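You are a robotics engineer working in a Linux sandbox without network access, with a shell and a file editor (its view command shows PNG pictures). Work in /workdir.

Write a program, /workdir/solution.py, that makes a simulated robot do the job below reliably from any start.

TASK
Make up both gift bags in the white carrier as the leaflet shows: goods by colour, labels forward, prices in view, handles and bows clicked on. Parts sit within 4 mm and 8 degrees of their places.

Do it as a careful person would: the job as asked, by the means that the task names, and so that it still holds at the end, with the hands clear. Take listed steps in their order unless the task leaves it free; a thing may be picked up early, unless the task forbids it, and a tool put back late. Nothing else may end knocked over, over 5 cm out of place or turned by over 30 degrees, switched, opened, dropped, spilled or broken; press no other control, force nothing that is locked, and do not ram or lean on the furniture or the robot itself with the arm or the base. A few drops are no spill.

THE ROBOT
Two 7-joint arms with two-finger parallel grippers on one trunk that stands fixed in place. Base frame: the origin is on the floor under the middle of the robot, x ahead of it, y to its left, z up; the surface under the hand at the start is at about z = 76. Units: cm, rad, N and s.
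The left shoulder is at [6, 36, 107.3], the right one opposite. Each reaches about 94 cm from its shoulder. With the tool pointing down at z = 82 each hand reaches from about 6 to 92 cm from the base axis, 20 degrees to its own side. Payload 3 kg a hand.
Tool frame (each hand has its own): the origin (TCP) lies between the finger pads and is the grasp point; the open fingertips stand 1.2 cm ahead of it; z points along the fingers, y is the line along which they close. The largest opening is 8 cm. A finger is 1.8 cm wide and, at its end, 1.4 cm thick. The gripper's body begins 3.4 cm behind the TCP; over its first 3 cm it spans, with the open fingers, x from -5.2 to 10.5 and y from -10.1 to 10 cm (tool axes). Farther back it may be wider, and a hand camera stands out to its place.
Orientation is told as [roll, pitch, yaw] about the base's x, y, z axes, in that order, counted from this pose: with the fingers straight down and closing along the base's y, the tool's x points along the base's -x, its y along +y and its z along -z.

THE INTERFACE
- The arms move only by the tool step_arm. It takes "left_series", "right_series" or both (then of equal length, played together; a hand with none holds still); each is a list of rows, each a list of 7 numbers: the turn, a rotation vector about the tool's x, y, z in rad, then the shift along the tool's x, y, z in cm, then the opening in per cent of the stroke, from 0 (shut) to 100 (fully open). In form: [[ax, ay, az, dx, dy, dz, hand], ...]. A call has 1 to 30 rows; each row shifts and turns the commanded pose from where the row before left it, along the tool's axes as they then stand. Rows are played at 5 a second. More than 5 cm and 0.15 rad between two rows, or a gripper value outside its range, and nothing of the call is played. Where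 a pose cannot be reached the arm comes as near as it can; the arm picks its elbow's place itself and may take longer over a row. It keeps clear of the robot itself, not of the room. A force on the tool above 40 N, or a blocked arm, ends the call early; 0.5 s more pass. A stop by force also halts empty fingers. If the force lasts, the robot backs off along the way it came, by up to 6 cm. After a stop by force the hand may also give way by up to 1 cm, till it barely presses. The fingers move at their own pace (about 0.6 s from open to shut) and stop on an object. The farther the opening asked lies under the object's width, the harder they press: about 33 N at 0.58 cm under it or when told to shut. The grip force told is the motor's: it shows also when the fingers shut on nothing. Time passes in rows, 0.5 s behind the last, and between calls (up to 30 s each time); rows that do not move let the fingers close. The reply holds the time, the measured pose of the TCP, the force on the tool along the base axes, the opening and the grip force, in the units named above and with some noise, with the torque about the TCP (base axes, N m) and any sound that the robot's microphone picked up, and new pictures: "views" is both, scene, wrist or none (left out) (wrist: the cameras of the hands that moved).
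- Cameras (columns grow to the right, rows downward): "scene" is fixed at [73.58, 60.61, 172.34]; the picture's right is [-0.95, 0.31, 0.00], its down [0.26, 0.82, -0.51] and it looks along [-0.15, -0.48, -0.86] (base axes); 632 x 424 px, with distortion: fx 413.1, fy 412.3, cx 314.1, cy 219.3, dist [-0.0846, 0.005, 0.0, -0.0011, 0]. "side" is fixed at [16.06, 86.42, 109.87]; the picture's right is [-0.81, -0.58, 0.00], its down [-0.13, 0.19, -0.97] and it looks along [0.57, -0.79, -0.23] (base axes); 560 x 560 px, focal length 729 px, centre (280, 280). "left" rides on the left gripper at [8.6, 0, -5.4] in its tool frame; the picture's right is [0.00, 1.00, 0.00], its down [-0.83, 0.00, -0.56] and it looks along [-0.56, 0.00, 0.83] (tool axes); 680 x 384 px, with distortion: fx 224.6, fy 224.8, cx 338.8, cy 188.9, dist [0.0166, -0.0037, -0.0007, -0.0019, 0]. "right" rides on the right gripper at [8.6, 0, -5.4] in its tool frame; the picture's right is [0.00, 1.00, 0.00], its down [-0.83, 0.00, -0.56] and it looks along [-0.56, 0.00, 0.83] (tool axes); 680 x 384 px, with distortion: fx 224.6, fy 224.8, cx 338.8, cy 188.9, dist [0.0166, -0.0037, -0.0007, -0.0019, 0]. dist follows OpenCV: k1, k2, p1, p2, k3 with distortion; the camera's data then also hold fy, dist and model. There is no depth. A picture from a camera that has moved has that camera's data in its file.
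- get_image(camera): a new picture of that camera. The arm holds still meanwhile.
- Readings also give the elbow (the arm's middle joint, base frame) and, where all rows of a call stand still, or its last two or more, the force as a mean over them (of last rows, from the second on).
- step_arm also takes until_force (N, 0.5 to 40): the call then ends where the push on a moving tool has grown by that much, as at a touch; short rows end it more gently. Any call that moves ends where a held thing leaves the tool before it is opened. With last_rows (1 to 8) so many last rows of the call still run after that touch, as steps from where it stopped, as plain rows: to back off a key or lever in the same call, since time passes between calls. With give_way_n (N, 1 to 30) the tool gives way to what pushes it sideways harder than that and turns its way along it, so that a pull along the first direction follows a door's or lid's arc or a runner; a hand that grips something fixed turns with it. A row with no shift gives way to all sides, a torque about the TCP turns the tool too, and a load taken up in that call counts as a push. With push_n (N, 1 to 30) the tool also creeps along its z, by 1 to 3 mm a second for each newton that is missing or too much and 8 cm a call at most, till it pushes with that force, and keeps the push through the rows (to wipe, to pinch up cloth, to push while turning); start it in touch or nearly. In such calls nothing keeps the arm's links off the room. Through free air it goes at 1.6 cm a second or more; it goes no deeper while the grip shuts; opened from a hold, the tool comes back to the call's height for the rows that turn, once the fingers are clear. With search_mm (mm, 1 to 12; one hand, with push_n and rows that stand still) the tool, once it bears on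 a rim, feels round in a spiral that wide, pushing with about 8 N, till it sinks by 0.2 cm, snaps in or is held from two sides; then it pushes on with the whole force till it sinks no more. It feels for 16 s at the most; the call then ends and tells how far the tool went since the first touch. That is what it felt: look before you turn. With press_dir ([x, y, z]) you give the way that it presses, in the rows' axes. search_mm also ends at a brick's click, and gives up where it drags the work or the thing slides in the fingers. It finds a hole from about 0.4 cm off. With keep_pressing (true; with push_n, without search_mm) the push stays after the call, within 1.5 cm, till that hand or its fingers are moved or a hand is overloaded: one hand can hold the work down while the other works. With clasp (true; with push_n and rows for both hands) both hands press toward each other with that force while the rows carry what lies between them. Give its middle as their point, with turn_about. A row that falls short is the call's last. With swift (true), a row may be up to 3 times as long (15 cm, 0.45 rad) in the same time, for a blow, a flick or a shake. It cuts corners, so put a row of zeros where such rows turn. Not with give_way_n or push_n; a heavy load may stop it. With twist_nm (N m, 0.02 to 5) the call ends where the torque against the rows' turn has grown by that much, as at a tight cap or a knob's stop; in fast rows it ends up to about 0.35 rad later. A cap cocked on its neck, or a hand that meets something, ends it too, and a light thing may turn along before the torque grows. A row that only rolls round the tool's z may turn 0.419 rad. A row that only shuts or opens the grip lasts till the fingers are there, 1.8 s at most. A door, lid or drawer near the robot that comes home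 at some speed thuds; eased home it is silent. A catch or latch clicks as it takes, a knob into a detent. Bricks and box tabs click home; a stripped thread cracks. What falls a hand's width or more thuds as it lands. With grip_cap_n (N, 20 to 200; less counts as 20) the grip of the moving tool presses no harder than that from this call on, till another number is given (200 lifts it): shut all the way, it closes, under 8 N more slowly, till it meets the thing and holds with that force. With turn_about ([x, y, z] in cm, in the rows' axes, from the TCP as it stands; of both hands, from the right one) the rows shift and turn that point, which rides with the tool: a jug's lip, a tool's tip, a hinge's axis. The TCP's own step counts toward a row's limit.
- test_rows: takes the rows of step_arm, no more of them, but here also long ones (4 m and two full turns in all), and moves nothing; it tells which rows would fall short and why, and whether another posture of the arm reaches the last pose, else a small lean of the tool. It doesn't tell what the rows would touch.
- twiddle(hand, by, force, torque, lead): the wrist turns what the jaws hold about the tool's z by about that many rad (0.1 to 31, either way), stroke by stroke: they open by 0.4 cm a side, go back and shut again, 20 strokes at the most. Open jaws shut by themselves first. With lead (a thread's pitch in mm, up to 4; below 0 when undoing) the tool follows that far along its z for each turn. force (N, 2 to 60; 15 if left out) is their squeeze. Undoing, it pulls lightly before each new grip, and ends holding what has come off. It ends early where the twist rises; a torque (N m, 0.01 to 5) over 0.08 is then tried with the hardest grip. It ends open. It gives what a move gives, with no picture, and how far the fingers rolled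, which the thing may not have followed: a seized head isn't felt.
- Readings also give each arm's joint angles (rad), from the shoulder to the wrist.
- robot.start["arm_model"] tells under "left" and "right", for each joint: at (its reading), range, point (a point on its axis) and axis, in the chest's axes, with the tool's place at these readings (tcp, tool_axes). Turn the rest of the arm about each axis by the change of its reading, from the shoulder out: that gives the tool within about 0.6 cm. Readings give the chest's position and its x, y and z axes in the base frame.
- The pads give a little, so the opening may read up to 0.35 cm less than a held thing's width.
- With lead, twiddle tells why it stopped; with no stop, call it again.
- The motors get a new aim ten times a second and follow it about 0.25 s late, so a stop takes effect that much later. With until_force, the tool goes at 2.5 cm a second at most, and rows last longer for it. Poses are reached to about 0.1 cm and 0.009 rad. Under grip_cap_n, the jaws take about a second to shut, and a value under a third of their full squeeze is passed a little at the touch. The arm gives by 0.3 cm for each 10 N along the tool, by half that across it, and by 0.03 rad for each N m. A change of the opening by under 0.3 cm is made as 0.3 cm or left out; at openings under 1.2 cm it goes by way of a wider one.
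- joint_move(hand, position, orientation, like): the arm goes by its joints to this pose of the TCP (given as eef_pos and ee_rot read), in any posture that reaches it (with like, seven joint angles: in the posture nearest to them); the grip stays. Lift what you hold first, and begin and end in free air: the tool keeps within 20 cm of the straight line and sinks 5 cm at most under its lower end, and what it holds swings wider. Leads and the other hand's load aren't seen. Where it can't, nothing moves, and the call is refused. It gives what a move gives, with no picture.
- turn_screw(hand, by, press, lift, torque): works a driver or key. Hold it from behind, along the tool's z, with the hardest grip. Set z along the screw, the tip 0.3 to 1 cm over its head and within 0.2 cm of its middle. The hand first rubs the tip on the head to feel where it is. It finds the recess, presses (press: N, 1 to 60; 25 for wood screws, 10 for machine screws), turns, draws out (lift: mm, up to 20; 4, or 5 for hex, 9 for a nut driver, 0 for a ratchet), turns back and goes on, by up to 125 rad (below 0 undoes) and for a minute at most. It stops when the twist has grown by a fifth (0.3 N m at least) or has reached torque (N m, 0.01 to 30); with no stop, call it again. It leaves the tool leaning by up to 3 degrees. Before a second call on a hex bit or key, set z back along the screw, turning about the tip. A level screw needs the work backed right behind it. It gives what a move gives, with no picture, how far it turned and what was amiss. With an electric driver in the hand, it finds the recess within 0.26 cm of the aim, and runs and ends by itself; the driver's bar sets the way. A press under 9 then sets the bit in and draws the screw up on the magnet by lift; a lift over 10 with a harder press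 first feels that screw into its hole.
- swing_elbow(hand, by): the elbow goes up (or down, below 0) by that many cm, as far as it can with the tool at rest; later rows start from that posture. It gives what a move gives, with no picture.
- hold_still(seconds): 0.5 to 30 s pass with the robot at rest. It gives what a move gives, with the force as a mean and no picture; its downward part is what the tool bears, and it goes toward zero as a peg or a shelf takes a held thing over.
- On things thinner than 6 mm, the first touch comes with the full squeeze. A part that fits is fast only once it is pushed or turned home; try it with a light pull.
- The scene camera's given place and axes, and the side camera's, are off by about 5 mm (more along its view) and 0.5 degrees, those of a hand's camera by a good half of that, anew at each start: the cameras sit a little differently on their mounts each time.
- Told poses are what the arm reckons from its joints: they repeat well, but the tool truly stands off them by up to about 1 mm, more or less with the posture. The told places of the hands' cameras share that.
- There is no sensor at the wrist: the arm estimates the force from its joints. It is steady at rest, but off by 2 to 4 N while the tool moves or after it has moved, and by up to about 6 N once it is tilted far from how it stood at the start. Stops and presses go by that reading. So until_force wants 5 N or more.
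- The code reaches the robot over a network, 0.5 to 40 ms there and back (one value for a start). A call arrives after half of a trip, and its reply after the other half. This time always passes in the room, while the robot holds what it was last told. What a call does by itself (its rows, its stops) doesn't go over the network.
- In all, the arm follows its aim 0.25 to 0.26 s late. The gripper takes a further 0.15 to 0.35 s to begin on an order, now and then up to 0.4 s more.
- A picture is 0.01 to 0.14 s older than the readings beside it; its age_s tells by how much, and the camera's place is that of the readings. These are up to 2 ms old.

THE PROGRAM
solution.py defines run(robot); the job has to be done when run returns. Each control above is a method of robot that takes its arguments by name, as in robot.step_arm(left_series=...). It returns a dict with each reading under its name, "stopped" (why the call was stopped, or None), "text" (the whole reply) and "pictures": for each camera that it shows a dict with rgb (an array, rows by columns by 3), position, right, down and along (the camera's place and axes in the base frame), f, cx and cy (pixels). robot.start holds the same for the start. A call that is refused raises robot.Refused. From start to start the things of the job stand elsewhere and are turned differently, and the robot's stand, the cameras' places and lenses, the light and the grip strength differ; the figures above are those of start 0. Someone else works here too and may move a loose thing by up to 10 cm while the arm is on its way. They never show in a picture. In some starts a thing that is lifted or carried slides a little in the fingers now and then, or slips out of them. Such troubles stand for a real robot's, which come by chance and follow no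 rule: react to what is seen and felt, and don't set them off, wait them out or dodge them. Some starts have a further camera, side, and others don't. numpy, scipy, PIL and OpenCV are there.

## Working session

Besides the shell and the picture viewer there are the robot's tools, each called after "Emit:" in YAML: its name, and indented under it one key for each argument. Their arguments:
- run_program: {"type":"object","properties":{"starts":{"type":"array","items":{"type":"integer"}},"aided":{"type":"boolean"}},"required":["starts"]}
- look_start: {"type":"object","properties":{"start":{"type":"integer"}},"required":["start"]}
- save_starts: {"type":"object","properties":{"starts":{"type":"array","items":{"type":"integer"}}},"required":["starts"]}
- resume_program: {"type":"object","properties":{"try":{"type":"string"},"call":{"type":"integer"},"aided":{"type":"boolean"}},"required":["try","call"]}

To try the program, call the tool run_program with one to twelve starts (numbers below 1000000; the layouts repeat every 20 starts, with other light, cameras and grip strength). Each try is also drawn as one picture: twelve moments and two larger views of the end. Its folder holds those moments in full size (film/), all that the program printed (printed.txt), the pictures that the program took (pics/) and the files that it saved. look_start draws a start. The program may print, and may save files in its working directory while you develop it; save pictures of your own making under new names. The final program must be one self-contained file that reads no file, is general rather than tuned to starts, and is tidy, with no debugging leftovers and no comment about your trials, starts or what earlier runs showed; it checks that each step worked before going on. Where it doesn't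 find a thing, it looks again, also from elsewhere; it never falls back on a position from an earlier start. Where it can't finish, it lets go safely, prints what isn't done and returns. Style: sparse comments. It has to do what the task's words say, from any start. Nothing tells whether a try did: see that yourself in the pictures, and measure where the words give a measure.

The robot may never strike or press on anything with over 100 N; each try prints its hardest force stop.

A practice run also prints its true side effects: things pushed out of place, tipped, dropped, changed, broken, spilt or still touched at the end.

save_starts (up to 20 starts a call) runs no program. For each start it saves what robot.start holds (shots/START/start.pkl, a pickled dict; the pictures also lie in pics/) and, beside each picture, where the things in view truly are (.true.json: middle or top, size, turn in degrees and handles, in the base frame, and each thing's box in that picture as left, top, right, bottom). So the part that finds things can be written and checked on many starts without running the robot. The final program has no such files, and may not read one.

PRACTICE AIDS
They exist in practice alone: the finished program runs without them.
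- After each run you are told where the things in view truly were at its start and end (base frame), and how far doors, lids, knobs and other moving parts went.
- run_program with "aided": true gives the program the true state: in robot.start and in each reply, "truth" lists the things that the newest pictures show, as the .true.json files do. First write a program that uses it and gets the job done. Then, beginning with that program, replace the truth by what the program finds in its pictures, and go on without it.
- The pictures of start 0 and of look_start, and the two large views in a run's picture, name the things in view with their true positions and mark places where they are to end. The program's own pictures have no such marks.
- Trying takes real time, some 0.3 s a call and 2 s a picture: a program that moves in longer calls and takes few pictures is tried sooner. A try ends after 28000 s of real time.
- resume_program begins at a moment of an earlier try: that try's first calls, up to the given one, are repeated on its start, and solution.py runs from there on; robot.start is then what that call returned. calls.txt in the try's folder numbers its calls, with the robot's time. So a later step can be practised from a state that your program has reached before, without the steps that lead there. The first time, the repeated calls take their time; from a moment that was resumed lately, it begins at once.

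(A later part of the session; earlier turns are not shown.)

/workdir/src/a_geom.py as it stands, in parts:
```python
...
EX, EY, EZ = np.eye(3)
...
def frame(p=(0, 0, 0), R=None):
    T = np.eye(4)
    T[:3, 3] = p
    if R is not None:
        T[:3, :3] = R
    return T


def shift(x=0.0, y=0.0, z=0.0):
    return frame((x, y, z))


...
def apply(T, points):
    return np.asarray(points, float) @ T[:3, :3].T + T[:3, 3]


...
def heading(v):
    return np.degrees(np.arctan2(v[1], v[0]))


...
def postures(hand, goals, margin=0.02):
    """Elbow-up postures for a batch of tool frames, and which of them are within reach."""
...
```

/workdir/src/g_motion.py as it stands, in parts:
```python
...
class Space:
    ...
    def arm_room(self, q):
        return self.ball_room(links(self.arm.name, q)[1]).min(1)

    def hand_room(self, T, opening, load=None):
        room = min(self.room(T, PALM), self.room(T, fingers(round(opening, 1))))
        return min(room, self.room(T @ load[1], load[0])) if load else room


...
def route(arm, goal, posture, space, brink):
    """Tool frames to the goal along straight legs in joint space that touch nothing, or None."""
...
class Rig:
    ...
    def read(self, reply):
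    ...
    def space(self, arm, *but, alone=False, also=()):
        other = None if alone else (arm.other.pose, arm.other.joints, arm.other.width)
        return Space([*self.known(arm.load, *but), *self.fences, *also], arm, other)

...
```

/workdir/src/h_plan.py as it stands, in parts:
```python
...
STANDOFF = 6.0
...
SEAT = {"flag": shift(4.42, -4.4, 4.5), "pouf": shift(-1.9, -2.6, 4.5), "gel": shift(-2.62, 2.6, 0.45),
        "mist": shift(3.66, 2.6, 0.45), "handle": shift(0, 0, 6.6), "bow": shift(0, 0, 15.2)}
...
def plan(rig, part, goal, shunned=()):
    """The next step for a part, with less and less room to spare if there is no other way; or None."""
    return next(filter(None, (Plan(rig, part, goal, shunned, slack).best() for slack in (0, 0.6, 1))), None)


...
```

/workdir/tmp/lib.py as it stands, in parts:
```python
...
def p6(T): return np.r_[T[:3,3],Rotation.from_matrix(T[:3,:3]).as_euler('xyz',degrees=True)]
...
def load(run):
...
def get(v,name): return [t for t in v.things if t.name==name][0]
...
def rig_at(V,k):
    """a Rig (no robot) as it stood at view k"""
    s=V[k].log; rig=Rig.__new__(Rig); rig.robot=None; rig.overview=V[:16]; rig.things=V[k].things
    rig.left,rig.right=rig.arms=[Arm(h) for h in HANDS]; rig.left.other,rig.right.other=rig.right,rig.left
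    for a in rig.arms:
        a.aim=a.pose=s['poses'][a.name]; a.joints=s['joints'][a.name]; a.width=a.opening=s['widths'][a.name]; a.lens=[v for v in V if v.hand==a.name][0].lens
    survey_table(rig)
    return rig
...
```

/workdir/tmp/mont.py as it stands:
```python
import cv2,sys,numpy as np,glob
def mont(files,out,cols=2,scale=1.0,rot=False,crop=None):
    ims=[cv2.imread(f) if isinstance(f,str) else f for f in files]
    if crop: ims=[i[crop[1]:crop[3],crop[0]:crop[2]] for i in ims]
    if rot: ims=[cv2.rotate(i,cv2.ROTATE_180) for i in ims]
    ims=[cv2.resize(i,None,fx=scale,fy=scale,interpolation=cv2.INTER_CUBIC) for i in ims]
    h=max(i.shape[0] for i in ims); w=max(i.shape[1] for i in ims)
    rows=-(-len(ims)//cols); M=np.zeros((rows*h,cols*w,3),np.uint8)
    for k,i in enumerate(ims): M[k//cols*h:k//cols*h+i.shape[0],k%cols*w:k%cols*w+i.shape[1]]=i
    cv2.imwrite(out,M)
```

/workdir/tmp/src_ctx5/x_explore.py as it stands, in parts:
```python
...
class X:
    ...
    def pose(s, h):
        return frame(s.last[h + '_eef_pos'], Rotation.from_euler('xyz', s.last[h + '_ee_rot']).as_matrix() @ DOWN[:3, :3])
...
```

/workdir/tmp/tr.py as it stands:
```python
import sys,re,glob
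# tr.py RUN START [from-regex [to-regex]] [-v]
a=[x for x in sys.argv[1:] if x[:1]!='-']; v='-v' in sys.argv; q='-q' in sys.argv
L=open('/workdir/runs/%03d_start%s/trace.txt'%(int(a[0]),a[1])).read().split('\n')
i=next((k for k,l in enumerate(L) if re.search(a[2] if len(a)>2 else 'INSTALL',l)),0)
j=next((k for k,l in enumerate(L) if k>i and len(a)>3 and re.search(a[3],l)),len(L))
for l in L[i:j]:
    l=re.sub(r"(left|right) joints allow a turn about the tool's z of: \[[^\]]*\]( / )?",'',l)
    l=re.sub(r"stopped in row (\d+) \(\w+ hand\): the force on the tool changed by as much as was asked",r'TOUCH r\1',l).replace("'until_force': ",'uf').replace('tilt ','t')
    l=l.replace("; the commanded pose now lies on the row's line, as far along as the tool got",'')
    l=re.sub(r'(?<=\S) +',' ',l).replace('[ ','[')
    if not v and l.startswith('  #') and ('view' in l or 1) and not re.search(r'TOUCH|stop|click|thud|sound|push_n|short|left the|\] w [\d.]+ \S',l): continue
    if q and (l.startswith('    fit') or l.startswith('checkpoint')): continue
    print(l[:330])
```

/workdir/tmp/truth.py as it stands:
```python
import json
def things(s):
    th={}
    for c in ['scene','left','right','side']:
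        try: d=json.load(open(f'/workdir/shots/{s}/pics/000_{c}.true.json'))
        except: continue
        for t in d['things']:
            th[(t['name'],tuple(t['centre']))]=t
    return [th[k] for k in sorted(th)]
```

Emit:
run_program:
  starts: [60,63,65,79]
  aided: true

```text
start 60: the program ran to its end; ended at 1231 s after 543 calls; force stops 0; side effects: none; picture: runs/018_start60/film.png
truly, at the start (base frame, cm): white bag carrier middle [72.5, -0.7, 77.2], turned -87.0 degrees; purple gift tote middle [77.4, 37.7, 81.5], turned -90.0 degrees; violet shower gel middle [61.8, -42.9, 85.3], turned -90.0 degrees; violet body mist middle [86.1, -17.3, 85.7], turned 94.0 degrees; purple rose pouf middle [61.1, 22.7, 81.4], turned -90.0 degrees; price flag middle [75.7, 22.0, 81.5], turned -90.0 degrees; orange gift tote middle [62.9, 43.7, 81.5], turned -76.0 degrees; citrus shower gel middle [74.1, -43.1, 85.3], turned -137.0 degrees; citrus body mist middle [59.8, -33.9, 86.5], turned -38.0 degrees; orange rose pouf middle [68.7, 22.7, 81.4], turned -90.0 degrees; price flag middle [81.2, 22.0, 81.5], turned -90.0 degrees; purple tote handle middle [79.8, -33.5, 85.0], turned -90.0 degrees; purple clip bow middle [56.9, -16.1, 77.3], turned -105.0 degrees; orange tote handle middle [85.3, -33.5, 85.0], turned -90.0 degrees; orange clip bow middle [70.0, -25.3, 80.9], turned -90.0 degrees; bag board middle [70.5, 31.5, 77.5], turned -90.0 degrees
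truly, at the end (base frame, cm): white bag carrier middle [72.5, -0.7, 77.2], turned -87.0 degrees; purple gift tote middle [72.0, 8.0, 81.7], turned -87.0 degrees; violet shower gel middle [74.5, 10.9, 85.9], turned -85.0 degrees; violet body mist middle [74.6, 4.5, 87.1], turned -84.0 degrees; purple rose pouf middle [69.4, 9.8, 86.1], turned -87.0 degrees; price flag middle [68.5, -13.9, 86.2], turned -87.0 degrees; orange gift tote middle [73.0, -9.4, 81.7], turned -87.0 degrees; citrus shower gel middle [75.4, -6.6, 85.9], turned -90.0 degrees; citrus body mist middle [75.6, -12.9, 87.1], turned -86.0 degrees; orange rose pouf middle [70.3, -7.5, 86.1], turned -86.0 degrees; price flag middle [68.0, 3.3, 86.2], turned -87.0 degrees; purple tote handle middle [72.0, 8.0, 91.8], turned -87.0 degrees; purple clip bow middle [71.9, 8.0, 102.2], turned -84.0 degrees; orange tote handle middle [73.0, -9.4, 91.8], turned -87.0 degrees; orange clip bow middle [72.9, -9.4, 102.2], turned -87.0 degrees; water glass middle [60.0, -63.3, 81.3], turned -90.0 degrees
Both bags are made up.
real 1775s calls 543

start 63: the program ran to its end; ended at 1556 s after 755 calls; force stops 0; side effects: none; picture: runs/018_start63/film.png
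truly, at the start (base frame, cm): white bag carrier middle [78.1, 4.1, 77.2], turned -93.0 degrees; purple gift tote middle [82.4, 42.7, 81.5], turned -90.0 degrees; violet shower gel middle [69.1, -36.7, 85.3], turned 2.0 degrees; violet body mist middle [80.1, -28.8, 86.5], turned 5.0 degrees; purple rose pouf middle [63.6, 21.0, 80.6], turned 152.0 degrees; price flag middle [80.7, 27.0, 81.5], turned -90.0 degrees; orange gift tote middle [68.6, 42.7, 81.5], turned -90.0 degrees; citrus shower gel middle [76.2, -38.0, 85.3], turned -87.0 degrees; citrus body mist middle [67.7, -29.9, 86.5], turned -87.0 degrees; orange rose pouf middle [73.7, 27.7, 81.4], turned -90.0 degrees; price flag middle [86.2, 27.0, 81.5], turned -90.0 degrees; purple tote handle middle [85.6, -28.2, 85.0], turned -87.0 degrees; purple clip bow middle [63.7, -21.6, 78.3], turned -107.0 degrees; orange tote handle middle [91.1, -27.9, 85.0], turned -87.0 degrees; orange clip bow middle [74.0, -20.8, 80.3], turned 86.0 degrees; bag board middle [75.5, 36.5, 77.5], turned -90.0 degrees
truly, at the end (base frame, cm): white bag carrier middle [78.1, 4.1, 77.2], turned -93.0 degrees; purple gift tote middle [78.6, 12.9, 81.7], turned -93.0 degrees; violet shower gel middle [81.4, 15.2, 85.9], turned -94.0 degrees; violet body mist middle [81.0, 9.1, 87.1], turned -92.0 degrees; purple rose pouf middle [76.3, 15.0, 86.1], turned -95.0 degrees; price flag middle [73.3, -8.8, 86.2], turned -93.0 degrees; orange gift tote middle [77.7, -4.6, 81.7], turned -93.0 degrees; citrus shower gel middle [80.4, -2.2, 85.9], turned -95.0 degrees; citrus body mist middle [80.0, -8.4, 87.1], turned -94.0 degrees; orange rose pouf middle [75.2, -2.5, 86.1], turned -95.0 degrees; price flag middle [73.7, 8.8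, 86.2], turned -93.0 degrees; purple tote handle middle [78.6, 12.9, 91.8], turned -93.0 degrees; purple clip bow middle [78.6, 12.9, 102.2], turned -95.0 degrees; orange tote handle middle [77.7, -4.6, 91.8], turned -93.0 degrees; orange clip bow middle [77.7, -4.6, 102.2], turned -90.0 degrees; water glass middle [65.0, -58.3, 81.3], turned -90.0 degrees
the orange bow is not where it was
the orange bow did not go in
the orange bow did not go in
the orange bow did not go in
Both bags are made up.
real 2377s calls 755

start 65: the program ran to its end; ended at 1508 s after 663 calls; force stops 0; side effects: none; picture: runs/018_start65/film.png
truly, at the start (base frame, cm): white bag carrier middle [69.0, -6.0, 77.2], turned -90.0 degrees; purple gift tote middle [71.3, 36.2, 81.5], turned -89.0 degrees; violet shower gel middle [57.8, -47.6, 85.3], turned -91.0 degrees; violet body mist middle [67.6, -36.7, 86.5], turned 89.0 degrees; purple rose pouf middle [55.3, 20.9, 81.4], turned -89.0 degrees; price flag middle [69.9, 20.5, 81.5], turned -89.0 degrees; orange gift tote middle [57.5, 35.9, 81.5], turned -89.0 degrees; citrus shower gel middle [66.0, -47.8, 85.3], turned -91.0 degrees; citrus body mist middle [55.7, -38.6, 86.5], turned -87.0 degrees; orange rose pouf middle [62.9, 21.1, 81.4], turned -89.0 degrees; price flag middle [75.4, 20.6, 81.5], turned -89.0 degrees; purple tote handle middle [76.0, -38.5, 85.0], turned -91.0 degrees; purple clip bow middle [53.8, -26.6, 78.0], turned -117.0 degrees; orange tote handle middle [81.5, -38.6, 85.0], turned -91.0 degrees; orange clip bow middle [67.5, -24.1, 79.2], turned 173.0 degrees; bag board middle [64.5, 29.9, 77.5], turned -89.0 degrees
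truly, at the end (base frame, cm): white bag carrier middle [69.0, -6.0, 77.2], turned -90.0 degrees; purple gift tote middle [69.0, 2.8, 81.7], turned -89.0 degrees; violet shower gel middle [71.4, 5.4, 85.9], turned -90.0 degrees; violet body mist middle [71.7, -0.8, 87.1], turned -89.0 degrees; purple rose pouf middle [66.5, 4.7, 86.1], turned -87.0 degrees; price flag middle [64.4, -19.1, 86.2], turned -90.0 degrees; orange gift tote middle [69.1, -14.8, 81.7], turned -90.0 degrees; citrus shower gel middle [71.7, -11.9, 85.9], turned -90.0 degrees; citrus body mist middle [71.7, -18.4, 87.1], turned -89.0 degrees; orange rose pouf middle [66.7, -12.7, 86.1], turned -92.0 degrees; price flag middle [64.8, -1.7, 86.2], turned -89.0 degrees; purple tote handle middle [69.0, 2.8, 91.8], turned -89.0 degrees; purple clip bow middle [68.9, 2.8, 102.2], turned -87.0 degrees; orange tote handle middle [69.1, -14.8, 91.8], turned -89.0 degrees; orange clip bow middle [69.0, -14.7, 102.2], turned -91.0 degrees; 25 dollar hang tag middle [53.8, 53.7, 76.0], turned 177.0 degrees
no free way for the right hand
no free way for the right hand
no free way for the right hand
no free way for the right hand
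stopped in row 11 (right hand): the held thing left the tool; the commanded pose is now the measured one
the orange bow slipped out of the hand
the orange bow is not where it was
Both bags are made up.
real 2170s calls 663

start 79: the program ran to its end; ended at 1362 s after 611 calls; force stops 0; side effects: none; picture: runs/018_start79/film.png
truly, at the start (base frame, cm): white bag carrier middle [69.0, 9.0, 77.2], turned -90.0 degrees; purple gift tote middle [72.4, 47.7, 81.5], turned -90.0 degrees; violet shower gel middle [56.8, -32.9, 85.3], turned -90.0 degrees; violet body mist middle [80.7, 0.7, 78.3], turned 3.0 degrees; purple rose pouf middle [56.1, 32.7, 81.4], turned -90.0 degrees; price flag middle [70.7, 32.0, 81.5], turned -90.0 degrees; orange gift tote middle [57.3, 49.1, 81.5], turned 70.0 degrees; citrus shower gel middle [67.1, -33.2, 85.3], turned -10.0 degrees; citrus body mist middle [66.8, -25.6, 86.5], turned -123.0 degrees; orange rose pouf middle [63.7, 32.7, 81.4], turned -90.0 degrees; price flag middle [76.2, 32.0, 81.5], turned -90.0 degrees; purple tote handle middle [74.8, -23.5, 85.0], turned -90.0 degrees; purple clip bow middle [57.7, -10.5, 78.2], turned 172.0 degrees; orange tote handle middle [80.3, -23.5, 85.0], turned -90.0 degrees; orange clip bow middle [65.0, -15.3, 80.9], turned -90.0 degrees; bag board middle [65.5, 41.5, 77.5], turned -90.0 degrees
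truly, at the end (base frame, cm): white bag carrier middle [69.0, 9.0, 77.2], turned -90.0 degrees; purple gift tote middle [69.0, 17.7, 81.7], turned -90.0 degrees; violet shower gel middle [71.7, 20.4, 85.9], turned -88.0 degrees; violet body mist middle [71.5, 13.9, 87.1], turned -92.0 degrees; purple rose pouf middle [66.4, 20.0, 86.1], turned -91.0 degrees; price flag middle [64.4, -4.2, 86.2], turned -90.0 degrees; orange gift tote middle [68.9, 0.2, 81.7], turned -90.0 degrees; citrus shower gel middle [71.4, 2.8, 85.9], turned -94.0 degrees; citrus body mist middle [71.4, -3.4, 87.1], turned -91.0 degrees; orange rose pouf middle [66.5, 2.3, 86.1], turned -90.0 degrees; price flag middle [64.4, 13.3, 86.2], turned -90.0 degrees; purple tote handle middle [69.0, 17.7, 91.8], turned -90.0 degrees; purple clip bow middle [69.0, 17.7, 102.2], turned -90.0 degrees; orange tote handle middle [68.9, 0.2, 91.8], turned -90.0 degrees; orange clip bow middle [68.9, 0.2, 102.2], turned -90.0 degrees; empty gift bag back handle middle [66.5, -59.8, 100.7], turned -88.0 degrees
the purple bow slipped out of the hand
Both bags are made up.
real 1948s calls 611
```

View /workdir/runs/018_start60/film.png

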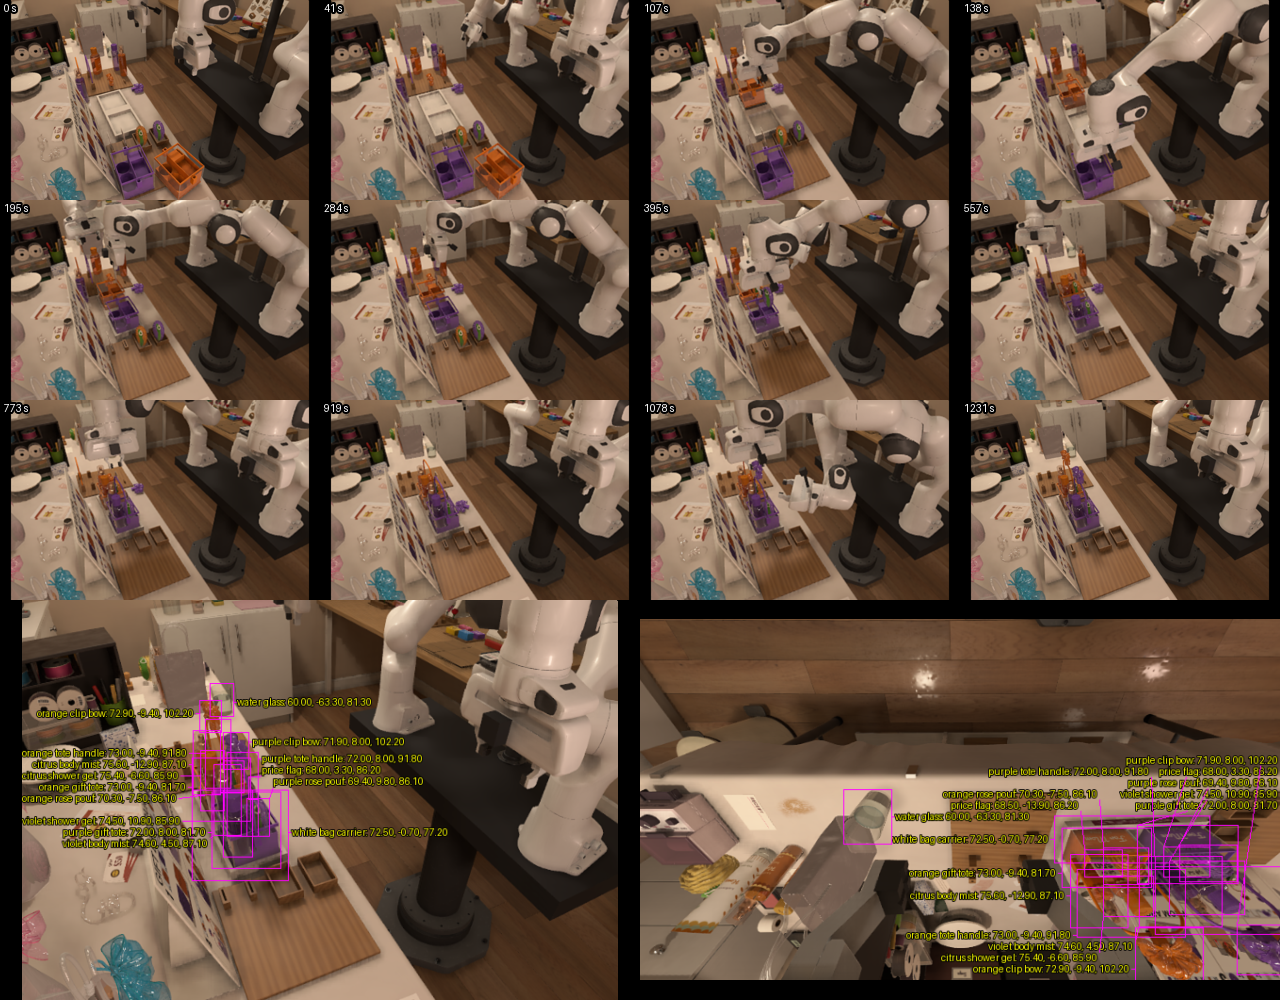

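```bash
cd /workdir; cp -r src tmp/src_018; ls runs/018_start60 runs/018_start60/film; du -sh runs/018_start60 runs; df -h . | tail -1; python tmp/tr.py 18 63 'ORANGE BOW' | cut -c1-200
```

```text
runs/018_start60:
calls.txt
film
film.png
log.pkl
pics
printed.txt
solution.py
states.pkl
trace.txt

runs/018_start60/film:
00_0s.png
01_41s.png
02_107s.png
03_138s.png
04_195s.png
05_284s.png
06_395s.png
07_557s.png
08_773s.png
09_919s.png
10_1078s.png
11_1231s.png
72M	runs/018_start60
1.3G	runs
/dev/vda        252G  3.2G   78G   4% /
ORANGE BOW INSTALL
checkpoint 532
 orange bow inspect
    find orange bow True s0.47 [73.93 -20.69 76.77|1.5 0.1 85.6] err [0.02 0.11 -0.03] yaw -0.4 t1.5/0
 orange bow fetch right pass c8.2 w3.8 [-0.23 0.00 5.47|180.0 15.0 180.0]
    fit [142] orange bow s0.52/0.60/0.58 n63 d [0.55 -0.07 -0.26|-0.0 0.2 -0.9] err [0.12 0.65 -0.29] yaw -1.3 t1.5/0 
 orange bow hand_over right pass c7.7 w3.8 [-0.18 0.07 5.51|-179.9 15.0 179.8]
    fit [143, 144, 145] orange bow s0.52/0.50 n198 d [-0.52 0.03 0.13|0.4 1.2 -0.7] err [0.09 0.25 -0.06] yaw 1.2 t83.5/82 
    fit [146, 147] orange bow s0.49/0.52 n113 d [-0.06 -0.03 0.04|0.4 0.1 -1.6] err [0.04 0.18 -0.08] yaw 1.2 t84.0/82 
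 orange bow hand_over left pass c3.4 w1.8 [0.01 0.10 0.22|-0.6 68.1 -89.4]
    fit [148, 149, 150] orange bow s0.33/0.30/0.15/0.14 n48 d [0.00 -0.00 0.00|0.0 0.0 0.0] err [0.05 0.18 -0.03] yaw 2.0 t60.1/60 LOST
   !! hand_over Astray the orange bow is not where it was
 orange bow hand_over left pass c3.4 w1.8 [0.01 0.10 0.22|-0.6 68.1 -89.4]
    fit [151, 152, 153] orange bow s0.34/0.29/0.15/0.15 n53 d [0.00 0.00 -0.00|0.0 0.0 0.0] err [0.03 0.17 -0.02] yaw 1.0 t60.1/60 LOST
    fit [154, 155] orange bow s0.44/0.46/0.18/0.09 n24 d [-0.49 0.09 -0.55|-0.3 -6.9 -2.9] err [-0.08 0.35 -0.74] yaw -5.0 t67.1/60 
 orange bow seat
    fit [156, 157, 158, 159] orange bow s0.32/0.47/0.47/0.47 n242 d [0.59 -0.16 0.71|-3.4 6.2 -5.9] err [-0.16 0.02 0.03] yaw -2.8 t7.5/10 
    fit [156, 157, 158, 159] orange handle s0.76/0.76/0.76 n567 d [-0.04 0.03 -0.02|0.2 0.6 -0.4] err [-0.02 -0.02 -0.09] yaw -0.2 t0.3/0 
    fit clip ['0.55', '0.56', '0.57'] d [-0.01 -0.06 0.00|0.0 -0.0 -0.2] err [-0.22 0.04 0.04] yaw -3.0 t7.4/10
  #611 1282.3 r 10 {uf6} [77.97 -4. 104.3 ] F [0.2 1.6 0.8] w 3.26 TOUCH r4
   height 0.76
  #615 1287.5 r 8 {uf6} [78.06 -3.97 104.34] F [-1.1 1.6 0. ] w 3.26 TOUCH r8
   height 0.80
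  #619 1292.6 r 7 {uf6} [77.93 -4. 104.3 ] F [0.4 2.3 1.1] w 3.26 TOUCH r7
   height 0.76
  #623 1297.8 r 7 {uf6} [77.94 -4.12 104.24] F [-0.8 1.3 2.2] w 3.26 TOUCH r7
   height 0.70
  #629 1305.2 r 9 {uf6} [78. -3.81 103.97] F [-0.3 1.6 -0.2] w 3.26 TOUCH r5
   height 0.43
  #630 1307.7 r 11 {uf13} [78. -3.79 103.65] F [-0.6 2.4 2.4] w 3.26 TOUCH r10
  #631 1310.8 r 15 {uf21} [78. -3.78 103.51] F [-0.4 2.1 2.9] w 3.26 TOUCH r13
  #632 1314.6 r 20 {uf31} [78.02 -3.81 103.54] F [-0.6 3.1 5.2] w 3.22 TOUCH r16
   !! seat Trouble the orange bow did not go in
 orange bow seat
    fit [160, 161, 162, 163] orange bow s0.50/0.51/0.50 n240 d [0.02 0.01 0.09|0.9 -1.1 -2.4] err [-0.26 0.06 -0.08] yaw -5.5 t1.6/4 
    fit [160, 161, 162, 163] orange handle s0.77/0.78/0.77 n666 d [-0.04 0.04 -0.00|-0.1 0.3 1.4] err [-0.09 0.06 -0.09] yaw 0.2 t0.3/0 
    fit clip ['0.67', '0.68', '0.66'] d [0.01 -0.08 0.06|-0.4 0.2 0.6] err [-0.31 0.05 -0.02] yaw -4.9 t1.4/4
  #653 1359.7 r 7 {uf6} [78.05 -3.87 104.27] F [-0.9 1.4 2.1] w 3.22 TOUCH r7
   height 0.86
  #657 1364.4 r 7 {uf6} [78.17 -3.94 104.57] F [1.2 2.4 0.1] w 3.22 TOUCH r6
   height 1.16
  #663 1372.0 r 11 {uf6} [77.91 -3.94 104.26] F [0.3 1.6 1.3] w 3.22 TOUCH r4
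   height 0.85
  #667 1377.0 r 7 {uf6} [77.96 -4.07 104.26] F [0.7 1.6 1. ] w 3.22 TOUCH r7
   height 0.85
  #671 1382.5 r 7 {uf6} [77.98 -3.68 104.26] F [-1.3 1.5 0.4] w 3.22 TOUCH r7
   height 0.85
   !! seat Trouble the orange bow did not go in
 orange bow seat
    fit [164, 165, 166, 167] orange bow s0.48/0.47/0.28/0.48 n232 d [0.02 0.09 0.04|-0.1 0.5 -0.3] err [-0.23 0.06 -0.03] yaw -5.3 t0.5/3 
    fit [164, 165, 166, 167] orange handle s0.77/0.75/0.77 n645 d [0.03 0.00 -0.00|-0.0 0.2 0.3] err [-0.09 0.06 -0.1 ] yaw -0.5 t0.2/0 
    fit clip ['0.57', '0.61', '0.53'] d [-0.04 0.09 -0.01|0.3 0.4 -0.4] err [-0.16 0.07 -0.04] yaw -5.6 t1.0/3
  #692 1432.0 r 7 {uf6} [77.91 -3.93 104.27] F [0.1 2.4 1.3] w 3.22 TOUCH r7
   height 0.90
  #696 1437.1 r 7 {uf6} [77.94 -3.88 104.26] F [0. 0.5 0.8] w 3.22 TOUCH r7
   height 0.89
  #700 1441.7 r 7 {uf6} [77.71 -3.85 104.63] F [0.1 1.5 1.9] w 3.22 TOUCH r6
   height 1.26
  #704 1446.9 r 7 {uf6} [77.88 -4.05 104.26] F [1.2 2.4 1.5] w 3.22 TOUCH r7
   height 0.89
  #708 1451.6 r 7 {uf6} [77.92 -3.64 104.23] F [1.1 1.7 2.7] w 3.22 TOUCH r7
   height 0.86
   !! seat Trouble the orange bow did not go in
 orange bow put_down
  #711 1460.0 r 30 {uf6} [77.89 -3.62 104.23] F [-0.2 1.1 0.6] w 3.22 TOUCH r7
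 = orange bow [-0.24 0.03 0.86|0.3 0.1 -0.1] False real 2253s
ORANGE BOW INSTALL
checkpoint 713
 orange bow inspect
    find orange bow True s0.63 [63.79 -9.28 80.16|95.9 -25.2 38.1] err [-11.24 -7.63 -22.37] yaw 130.1 t95.4/8
    fit [168, 169, 170, 171, 172] orange bow s0.32/0.40/0.50 n344 d [-0.01 -0.37 -0.89|8.7 0.5 -1.1] err [-0.03 0.06 -0.05] yaw -1.8 t9.0/8 
 orange bow fetch right seat c0.9 w3.8 [0.23 0.00 5.47|180.0 15.0 0.0]
    fit [173] orange bow s0.47/0.53 n64 d [-0.11 -0.00 -0.08|0.0 -0.1 -0.2] err [-0.01 0.17 -0.13] yaw -2.0 t9.1/8 
 orange bow seat
    fit [174, 175, 176, 177] orange bow s0.54/0.54/0.54 n291 d [0.14 -0.11 0.15|0.8 1.1 -1.5] err [-0.06 0.05 -0.04] yaw -2.9 t1.2/1 
    fit [174, 175, 176, 177] orange handle s0.80/0.80/0.80 n632 d [0.07 0.00 0.03|0.0 0.1 -0.0] err [0.01 0.02 -0.07] yaw -0.6 t0.1/0 
    fit clip ['0.64', '0.65', '0.63'] d [-0.02 -0.02 0.02|-0.0 -0.6 0.0] err [-0.07 0.11 -0.03] yaw -2.9 t0.7/1
  #748 1542.2 r 10 {uf6} [77.81 -4.73 104.17] F [-0.7 1.7 1. ] w 3.29 TOUCH r7
   height 0.16
  #749 1544.5 r 11 {uf13} [77.87 -4.75 104.04] F [-0.2 0.8 1.8] w 3.29 heard: snap / TOUCH r9
 orange bow verify
    fit [178, 179] orange bow s0.50/0.48/0.50 n129 d [-0.25 -0.11 -0.10|1.6 0.5 2.6] err [-0.13 0.29 -0.04] yaw 0.1 t2.1/0 
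    fit [178, 179] orange handle s0.73/0.70/0.73 n233 d [0.05 0.10 -0.08|0.2 0.2 -0.4] err [0. -0.03 -0.15] yaw 0.1 t0.3/0 
 = orange bow [-0.38 -0.01 0.01|1.9 0.5 3.1] True real 2370s
```

```bash
cd /workdir && export OMP_NUM_THREADS=1 OPENBLAS_NUM_THREADS=1 && cat > tmp/bowrel.py <<'EOF'
exec(open('tmp/lib.py').read())
for run in sys.argv[1:]:
    L=pickle.load(open(run+'/log.pkl','rb')); last=None
    for k,s in enumerate(L):
        if not s['tag'].endswith('bow seat') or not s['truth']: continue
        name=s['tag'].split()[0]; h=min(s['widths'],key=s['widths'].get); P=s['poses'][h]
        t=[t for t in s['truth'] if t['name']==name+' clip bow']
        if not t or s['hand']!=h: continue
        t=t[0]; B=[x[2] for x in s['things'] if x[0]=='bow' and x[1]==name][0]
        y=P[:3,1]*np.sign(P[0,1]); c=np.array(t['centre'])-P[:3,3]
        print(run[-8:],k,name,h,'w',s['widths'][h],'tooltilt %.0f'%np.degrees(np.arccos(-P[2,2])),'true yaw-tool %.1f'%(t['yaw']-(heading(y)-90)),'belief %.1f'%(heading(B[:3,0])-(heading(y)-90)),'tilt',t['tilt'],'closing z %.1f'%np.degrees(y[2]),'dy %.2f'%(c@y),'belief %.2f'%((apply(B,(0,0,t['size'][2]/2))-P[:3,3])@y),'dx %.2f dz %.2f'%(c@np.cross(y,EZ),c[2]))
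EOF
python tmp/bowrel.py runs/018_start6? runs/018_start79 runs/017_start40; for s in 60 65 79; do python tmp/tr.py 18 $s 'PURPLE BOW' | grep -E "height|fit clip|snap|INSTALL|!!| = " | cut -c1-150; done
```

```text
_start60 134 orange right w 3.34 tooltilt 17 true yaw-tool 0.8 belief 0.0 tilt 1 closing z 0.1 dy -0.12 belief -0.00 dx -0.30 dz -1.95
_start63 131 purple left w 3.22 tooltilt 15 true yaw-tool -0.1 belief 0.4 tilt 1 closing z -0.3 dy -0.06 belief -0.17 dx 0.21 dz -2.13
_start63 160 orange right w 3.22 tooltilt 8 true yaw-tool -1.8 belief -4.8 tilt 4 closing z 1.6 dy -0.19 belief -0.47 dx 0.69 dz -1.24
_start63 164 orange right w 3.22 tooltilt 9 true yaw-tool -1.7 belief -6.6 tilt 3 closing z 2.1 dy -0.24 belief -0.51 dx 0.67 dz -1.13
_start63 174 orange right w 3.33 tooltilt 15 true yaw-tool 1.1 belief -0.3 tilt 1 closing z -0.7 dy -0.11 belief -0.05 dx -0.10 dz -1.84
_start79 161 orange right w 3.35 tooltilt 15 true yaw-tool 2.7 belief -0.2 tilt 3 closing z -0.5 dy -0.10 belief -0.03 dx -0.46 dz -1.99
_start40 112 purple left w 3.26 tooltilt 60 true yaw-tool -3.3 belief 1.0 tilt 3 closing z 0.4 dy 0.07 belief -0.24 dx 1.21 dz -1.89
_start40 115 purple left w 3.23 tooltilt 59 true yaw-tool -3.9 belief 0.0 tilt 3 closing z 1.5 dy 0.02 belief -0.25 dx 1.16 dz -1.87
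PURPLE BOW INSTALL
    fit clip ['0.62', '0.56', '0.61'] d [0.01 -0.07 -0.09|-0.3 -0.7 0.3] err [-0.15 0.01 -0.11] yaw -3.4 t1.7/1
   height 0.75
   height 1.14
   height 0.62
  #495 1118.1 l 15 {uf21} [72.09 7.61 104.14] F [-0.7 1.1 1.8] w 3.26 heard: snap / TOUCH r11
 = purple bow [0.62 -0.00 0.06|0.2 0.8 1.6] True real 1631s
ORANGE BOW INSTALL
    fit clip ['0.78', '0.77', '0.79'] d [-0.04 0.10 0.01|0.1 -0.1 -0.0] err [0.15 -0.1 0.01] yaw 0.0 t0.9/1
   height 0.17
  #537 1218.9 r 11 {uf13} [72.96 -9.59 104.18] F [-1.7 -0.7 2.5] w 3.32 heard: snap / TOUCH r9
 = orange bow [-0.15 -0.06 0.04|1.1 -0.5 0.1] True real 1767s
PURPLE BOW INSTALL
   !! fetch Trouble no free way for the right hand
   !! fetch Trouble no free way for the right hand
   !! fetch Trouble no free way for the right hand
   !! fetch Trouble no free way for the right hand
 = purple bow [30.55 -12.35 -19.80|103.8 7.5 -23.6] False real 1354s
ORANGE BOW INSTALL
   !! rest Trouble stopped in row 11 (right hand): the held thing left the tool; the commanded pose is now the measured one
   !! hand_over Astray the orange bow is not where it was
    fit clip ['0.53', '0.50', '0.48'] d [0.03 -0.03 0.02|0.3 0.3 -0.5] err [-0.16 -0.01 -0.03] yaw 1.5 t0.2/1
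   height 0.24
  #597 1338.0 r 11 {uf13} [69.1 -14.53 103.94] F [-0.7 0.7 1.9] w 3.3 heard: snap / TOUCH r8
 = orange bow [-0.29 -0.05 -0.13|0.8 0.3 -4.6] True real 1922s
PURPLE BOW INSTALL
    fit clip ['0.71', '0.71', '0.70'] d [-0.08 0.11 0.01|0.1 -0.5 -0.0] err [0.13 -0.17 0.02] yaw -2.2 t8.5/10
   height 0.26
  #657 1497.5 l 11 {uf13} [68.85 2.22 104.39] F [2.9 -0.8 0.7] w 3.3 heard: snap / TOUCH r9
 = purple bow [0.13 -0.02 0.11|1.9 0.6 1.8] True real 2163s
PURPLE BOW INSTALL
   !! fetch Astray the purple bow slipped out of the hand
    fit clip ['0.60', '0.59', '0.61'] d [-0.05 0.08 -0.04|-0.2 0.0 0.4] err [0.14 -0.05 0.04] yaw -0.1 t5.2/6
   height 0.19
  #563 1246.4 r 11 {uf13} [69.11 17.24 104.25] F [-0.4 0.3 -1. ] w 3.33 heard: snap / TOUCH r9
 = purple bow [-0.02 0.00 0.04|0.0 1.2 -3.2] True real 1797s
ORANGE BOW INSTALL
    fit clip ['0.72', '0.69', '0.72'] d [-0.08 0.10 -0.02|-0.6 -0.1 -0.0] err [0.11 0.05 -0.07] yaw -0.1 t1.1/3
   height 0.18
  #605 1350.0 r 11 {uf13} [68.94 -0.26 104.17] F [0.8 -1.7 0.9] w 3.32 heard: snap / TOUCH r9
 = orange bow [-0.12 0.10 0.10|2.0 -0.7 -1.8] True real 1940s
```

```bash
cd /workdir && python tmp/tr.py 18 65 'ORANGE BOW' | cut -c1-200 | head -50; python tmp/tr.py 18 65 | grep -B2 'no free' | cut -c1-160;  python tmp/tr.py 18 79 'PURPLE BOW' 'ORANGE BOW' | cut -c1-200 | head -30
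```

```text
ORANGE BOW INSTALL
checkpoint 436
 orange bow inspect
    find orange bow True s0.54 [67.21 -27.39 77.37|63.1 0.5 175.2] err [-0.04 0.02 -0.15] yaw 1.2 t63.1/60
 orange bow fetch right rest c15.4 w5.4 [2.03 0.74 1.13|105.0 60.0 0.0]
    fit [125] orange bow s0.49/0.53 n78 d [-0.03 0.01 -0.05|-0.1 -0.5 -0.1] err [-0.01 -0.03 -0.16] yaw 0.7 t63.1/60 
 orange bow rest
  #456 1006.5 r 30 [61.02 -28.79 93. ] F [-0.8 -0.2 0.3] w 0.0 stopped in row 11 (right hand): the held thing left the tool; the commanded pose is now the measured one
   !! rest Trouble stopped in row 11 (right hand): the held thing left the tool; the commanded pose is now the measured one
 orange bow seek
    fit [126, 127, 128, 129, 130] orange bow s0.09/0.08 n56 d [-0.00 0.00 -0.00|0.0 0.0 0.0] err [4.87 -1.92 14.75] yaw 57.7 t62.0/61 LOST
    fit [134, 133, 144, 135, 137, 136, 146, 145] leaflet s0.96/0.96 n772 d [-0.02 0.02 0.00|-0.1 -0.1 -0.0] 
    fit [145, 144, 130, 127, 136, 142, 141, 137] carrier s0.73/0.72 n4334 d [0.01 0.09 -0.05|-0.4 -0.1 0.0] err [-0.02 -0.07 -0.12] yaw -0.1 t0.4/0 
    fit [128, 129, 126, 141, 127, 130, 143, 142] purple bow s0.35/0.46/0.56 n715 d [0.76 0.01 1.14|-6.4 11.8 0.0] err [-0.02 -0.07 -0.07] yaw -0.6 t98.6/93 
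    fit [142, 126, 129, 146, 128, 130, 127, 144] orange bow s0.06/0.07 n83 d [-0.00 0.00 -0.00|0.0 0.0 0.0] err [4.87 -1.92 14.75] yaw 57.7 t62.0/61 LOST
    find orange bow True s0.54 [61.51 -24.00 76.71|-58.9 13.3 113.0] err [0.09 0.01 -0.03] yaw -1.0 t59.8/61
 orange bow inspect
    find orange bow True s0.44 [61.47 -24.03 76.79|-60.2 14.5 110.8] err [-0.02 0.09 -0.03] yaw -3.2 t61.2/61
 orange bow fetch right rest c13.4 w6.0 [-2.17 -0.20 4.37|-108.9 3.1 -28.9]
    fit [152] orange bow s0.50/0.51 n73 d [-0.04 0.04 0.00|-0.2 -1.0 0.4] err [-0.02 0.04 -0.05] yaw -2.1 t61.1/61 
 orange bow rest
  #526 1168.2 r 12 {uf6} [54.53 1.79 78.41] F [0. 0.6 3.1] w 3.17 TOUCH r7
 orange bow inspect
    find orange bow True s0.46 [53.84 -3.86 76.81|-81.9 2.0 -47.3] err [-0.01 -0.12 -0.09] yaw -1.3 t81.9/82
 orange bow fetch left pass c6.0 w1.8 [0.00 -0.98 -0.05|0.0 78.2 90.0]
    fit [158] orange bow s0.57/0.58 n86 d [-0.03 -0.01 -0.01|-0.1 0.1 0.0] err [-0.04 -0.1 -0.09] yaw -1.3 t82.0/82 
 orange bow hand_over left pass c3.3 w1.8 [0.01 -0.98 -0.11|0.2 78.1 90.3]
    fit [159, 160, 161] orange bow s0.41/0.41/0.30/0.05 n17 d [0.10 0.12 -0.08|-3.0 1.7 2.2] err [-0.06 -0.03 0.21] yaw -0.0 t56.6/57 
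    fit [162, 163] orange bow s0.37/0.42/0.24/0.11 n26 d [-0.00 -0.00 -0.00|0.0 0.0 0.0] err [-0.05 -0.02 0.2 ] yaw -0.0 t56.6/57 LOST
   !! hand_over Astray the orange bow is not where it was
 orange bow hand_over left pass c3.3 w1.8 [-0.04 -0.91 -0.09|-5.9 74.9 82.1]
    fit [164, 165, 166] orange bow s0.45/0.41/0.36/0.02 n8 d [-0.08 -0.01 0.01|0.8 0.7 -1.6] err [-0. 0.03 0.1 ] yaw -1.8 t53.4/55 
    fit [167, 168] orange bow s0.42/0.39/0.27/0.12 n27 d [-0.19 -0.03 -0.45|-3.1 -2.4 5.4] err [0.04 0.4 -0.21] yaw 3.7 t57.2/55 
 orange bow seat
    fit [169, 170, 171, 172] orange bow s0.46/0.47/0.27/0.46 n241 d [0.22 -0.13 0.27|0.5 -0.6 -5.8] err [-0.11 0.04 -0.05] yaw 2.0 t0.5/1 
    fit [169, 170, 171, 172] orange handle s0.75/0.74/0.75 n578 d [-0.02 -0.08 0.03|0.4 -0.0 1.2] err [-0.17 -0. -0.2 ] yaw -0.0 t0.2/0 
    fit clip ['0.53', '0.50', '0.48'] d [0.03 -0.03 0.02|0.3 0.3 -0.5] err [-0.16 -0.01 -0.03] yaw 1.5 t0.2/1
  #596 1335.9 r 10 {uf6} [69.13 -14.51 104.05] F [-0.1 0.4 2. ] w 3.3 TOUCH r7
   height 0.24
  #597 1338.0 r 11 {uf13} [69.1 -14.53 103.94] F [-0.7 0.7 1.9] w 3.3 heard: snap / TOUCH r8
 orange bow verify
    fit [173, 174] orange bow s0.45/0.45/0.45 n105 d [-0.11 -0.06 -0.22|0.4 0.4 -4.4] err [-0.16 -0. -0.19] yaw -2.5 t1.0/0 
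    fit [173, 174] orange handle s0.70/0.61/0.70 n189 d [0.18 0.04 0.04|0.1 0.1 0.1] err [-0.14 -0.16 -0.16] yaw 0.1 t0.1/0 
 = orange bow [-0.29 -0.05 -0.13|0.8 0.3 -4.6] True real 1922s
PURPLE BOW INSTALL
checkpoint 601
 purple bow inspect
    find purple bow True s0.49 [55.82 -27.37 77.97|95.9 5.6 -97.2] err [-0.03 -0.2 -0.09] yaw 3.8 t95.9/93
 purple bow fetch right pass c5.1 w1.8 [0.00 0.49 0.05|0.0 78.2 -90.0]
    fit [180] purple bow s0.61/0.63 n97 d [-0.07 -0.01 -0.04|-0.0 -0.3 0.1] err [0.01 -0.13 -0.1 ] yaw 3.5 t95.9/93 
    find purple bow True s0.57 [56.82 -28.02 78.70|102.9 8.1 -114.1] err [-0.05 0.07 -0.07] yaw 2.9 t102.7/95
 purple bow fetch right pass c5.8 w1.8 [0.00 0.49 0.05|0.0 78.2 -90.0]
   !! fetch Trouble no free way for the right hand
--
    find purple bow True s0.58 [56.88 -27.99 78.76|103.4 7.2 -113.4] err [-0.01 0.06 -0.05] yaw 3.6 t103.2/95
 purple bow fetch right pass c6.7 w1.8 [0.00 0.00 0.15|0.0 -88.2 90.0]
   !! fetch Trouble no free way for the right hand
--
    find purple bow True s0.57 [56.87 -27.96 78.82|104.1 7.5 -112.9] err [-0.01 0.06 -0.03] yaw 4.1 t103.9/95
 purple bow fetch right pass c5.8 w1.8 [0.00 0.98 -0.05|0.0 78.2 -90.0]
   !! fetch Trouble no free way for the right hand
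--
    find purple bow True s0.57 [56.88 -27.97 78.81|103.7 7.8 -113.0] err [-0.01 0.06 -0.01] yaw 4.0 t103.6/95
 purple bow fetch right pass c6.9 w1.8 [0.00 0.50 0.13|0.0 -88.2 90.0]
   !! fetch Trouble no free way for the right hand
PURPLE BOW INSTALL
checkpoint 439
 purple bow inspect
    find purple bow True s0.54 [57.15 -13.70 79.40|111.8 5.3 173.1] err [-0.04 -0.09 -0.09] yaw 1.1 t111.7/108
 purple bow fetch left rest c11.9 w6.7 [1.58 0.77 2.32|74.0 45.9 -21.8]
    fit [117] purple bow s0.60/0.60 n99 d [-0.06 -0.01 -0.03|0.1 -0.1 -0.1] err [0.02 -0.13 -0.09] yaw 1.0 t111.8/108 
  #459 1007.3 l 2 [55.97 -11.14 79.15] F [-0.8 1.3 2.5] w 0.65 stopped in row 2 (left hand): the held thing left the tool; the commanded pose is now the measured one
   !! fetch Astray the purple bow slipped out of the hand
 purple bow seek
    fit [118, 119, 120, 121, 122] purple bow s0.18/0.24 n206 d [0.00 -0.00 0.00|0.0 0.0 0.0] err [-2.24 0.2 3.02] yaw 87.0 t111.8/80 LOST
    fit [124, 130, 128, 126, 123, 125, 127, 121] leaflet s0.97/0.96 n847 d [-0.03 0.02 -0.02|-0.1 -0.0 -0.0] 
    fit [129, 128, 135, 126, 120, 125, 136, 122] carrier s0.76/0.76 n4277 d [0.01 -0.00 -0.03|0.0 0.0 0.1] err [-0.02 -0.04 0.01] yaw 0.1 t0.0/0 
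    fit [119, 118, 122, 120, 121, 134, 136, 135] purple bow s0.23/0.30 n408 d [0.00 -0.00 0.00|0.0 0.0 0.0] err [-2.24 0.2 3.02] yaw 87.0 t111.8/80 LOST
    find purple bow True s0.63 [56.54 -10.46 77.56|83.5 0.3 86.5] err [0.01 0.03 -0.14] yaw 0.5 t83.5/80
    fit [120, 121, 118, 136, 134, 135, 119, 122] orange bow s0.58/0.58 n637 d [-0.03 -0.01 0.05|-1.1 0.1 -2.1] err [-0.04 -0.11 -0.1 ] yaw -0.9 t2.5/0 
 purple bow inspect
    find purple bow True s0.60 [56.52 -10.47 77.54|83.2 1.9 87.5] err [-0. 0.09 -0.15] yaw 1.5 t83.3/80
 purple bow fetch left pass c6.6 w1.8 [0.00 0.85 -0.38|0.0 -58.2 90.0]
    fit [143] purple bow s0.68/0.70 n98 d [-0.05 -0.00 0.05|0.0 0.1 -0.0] err [0.04 0.04 -0.14] yaw 1.6 t83.3/80 
 purple bow hand_over left pass c3.8 w1.8 [-0.01 0.89 -0.27|0.4 -58.2 89.4]
    fit [144, 145, 146] purple bow s0.50/0.50 n193 d [0.04 0.19 0.08|-2.6 -0.0 -1.9] err [0.05 0.08 -0.01] yaw 1.6 t99.8/99 
    fit [147, 148] purple bow s0.52/0.50 n120 d [0.02 -0.04 0.01|3.2 0.2 0.7] err [0.03 0.04 0.05] yaw 1.6 t102.4/99 
 purple bow seat
    fit [149, 150, 151, 152] purple bow s0.51/0.51/0.51 n265 d [-0.00 -0.30 -0.07|-4.6 1.0 2.3] err [0.05 -0.1 0.09] yaw -0.5 t5.0/6 
    fit [149, 150, 151, 152] purple handle s0.80/0.80/0.80 n498 d [-0.02 -0.00 0.03|0.2 0.0 -0.2] err [-0. -0.01 -0.09] yaw 0.1 t0.3/0 
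    fit clip ['0.60', '0.59', '0.61'] d [-0.05 0.08 -0.04|-0.2 0.0 0.4] err [0.14 -0.05 0.04] yaw -0.1 t5.2/6
  #562 1244.0 r 10 {uf6} [69.11 17.2 104.41] F [0.2 0.6 -0.4] w 3.33 TOUCH r7
   height 0.19
  #563 1246.4 r 11 {uf13} [69.11 17.24 104.25] F [-0.4 0.3 -1. ] w 3.33 heard: snap / TOUCH r9
 purple bow verify
```

```bash
cd /workdir && export OMP_NUM_THREADS=1 OPENBLAS_NUM_THREADS=1 && python tmp/tr.py 18 65 'PURPLE BOW' 'ORANGE BOW' -v | grep -E "view|fetch" | tail -8 | cut -c1-120; python tmp/tr.py 18 65 'orange bow fetch' 'seek' -v | cut -c1-140; python tmp/tr.py 18 79 'purple bow fetch' 'seek' -v | cut -c1-140; cat > tmp/r1.py <<'EOF'
exec(open('tmp/lib.py').read())
V=load('runs/018_start65'); k=[v.id for v in V if v.tag=='orange bow inspect'][0]
rig=rig_at(V,k); p=get(V[k],'purple bow'); goal=get(V[k],'purple handle').pose@SEAT['bow']
for a in rig.arms: a.aim=a.pose=a.home; a.joints=postures(a.name,[a.home])[0][0]
st=plan(rig,p,goal); a=st.arm; a.opening=a.width=st.grasp.opening
T=p.pose@st.grasp.frame@shift(0,0,-STANDOFF); print(st.cost,p6(T),T[:3,2])
sp=rig.space(a); q,ok=postures(a.name,[T],0.08); print(ok,q,sp.hand_room(T,a.opening),sp.arm_room(q))
for w in (a.opening,8):
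    a.width=w; print(w,route(a,T,q[0],sp,rig.brink) is not None, sp.hand_room(T,w))
EOF
python tmp/r1.py
```

```text
   !! fetch Trouble no free way for the right hand
  #428 view 115 r
  #430 view 116 r
  #432 view 117 r
  #434 view 118 r
  #436 view 119 r
 purple bow fetch right pass c6.9 w1.8 [0.00 0.50 0.13|0.0 -88.2 90.0]
   !! fetch Trouble no free way for the right hand
 orange bow fetch right rest c15.4 w5.4 [2.03 0.74 1.13|105.0 60.0 0.0]
  #448 990.6 l 30 [40.03 44.1 111.91] F [-0.6 -0.3 0.2] w 8.01 
  #449 993.5 r 12 [63.48 -28.41 83.92] F [0.7 1.4 0.8] w 7.08 
  #450 view 125 r
    fit [125] orange bow s0.49/0.53 n78 d [-0.03 0.01 -0.05|-0.1 -0.5 -0.1] err [-0.01 -0.03 -0.16] yaw 0.7 t63.1/60 
  #451 994.7 r 3 [64.06 -27.99 82.68] F [0.5 1.5 0.5] w 7.08 
  #452 996.8 r 8 {uf7} [64.89 -27.05 79.85] F [0.3 1.1 -0.4] w 7.08 
  #453 998.5 r 6 {uf6} [65.3 -26.52 78.51] F [0.8 0.9 1.4] w 7.08 
  #454 1000.6 r 2 [65.28 -26.56 78.53] F [0.7 -0.9 0.8] w 3.61 
  #455 1002.1 r 5 [65.26 -26.56 81.39] F [-1.2 -0.6 -2.7] w 3.59 
 orange bow rest
  #456 1006.5 r 30 [61.02 -28.79 93. ] F [-0.8 -0.2 0.3] w 0.0 stopped in row 11 (right hand): the held thing left the tool; the commanded p
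   !! rest Trouble stopped in row 11 (right hand): the held thing left the tool; the commanded pose is now the measured one
  #457 1007.6 r 3 [61.02 -28.82 92.98] F [-0.1 -0.6 0.2] w 0.0 
 purple bow fetch left rest c11.9 w6.7 [1.58 0.77 2.32|74.0 45.9 -21.8]
  #453 995.6 r 25 [39.95 -43.94 112.2 ] F [1.1 -0.3 0.2] w 8.01 
  #454 1000.8 l 23 [54.46 -9.66 84.67] F [-0.4 0.3 1.2] w 8.01 
  #455 view 117 l
    fit [117] purple bow s0.60/0.60 n99 d [-0.06 -0.01 -0.03|0.1 -0.1 -0.1] err [0.02 -0.13 -0.09] yaw 1.0 t111.8/108 
  #456 1001.9 l 3 [54.91 -10.21 83.42] F [-0.9 1.3 2.4] w 8.01 
  #457 1004.0 l 8 {uf7} [55.54 -10.79 80.54] F [-0.4 1.5 1.6] w 8.01 
  #458 1006.0 l 7 {uf6} [55.97 -11.13 79.13] F [-0.7 1.2 2.3] w 8.01 
  #459 1007.3 l 2 [55.97 -11.14 79.15] F [-0.8 1.3 2.5] w 0.65 stopped in row 2 (left hand): the held thing left the tool; the commanded pos
  #460 1008.9 l 5 [56.01 -11.11 82.16] F [-1.1 1. -0.8] w 0.0 
   !! fetch Astray the purple bow slipped out of the hand
5.494078463401978 [  56.2   -28.63   85.21 -172.23   -1.93  -23.29] [ 0.08  0.11 -0.99]
[ True] [[ 0.07  0.25  0.08  2.44  0.22  0.36 -2.8 ]] 1.6129010351481838 [21.84]
3.2 True 1.6129010351481838
8 True 1.6129010351481838
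```

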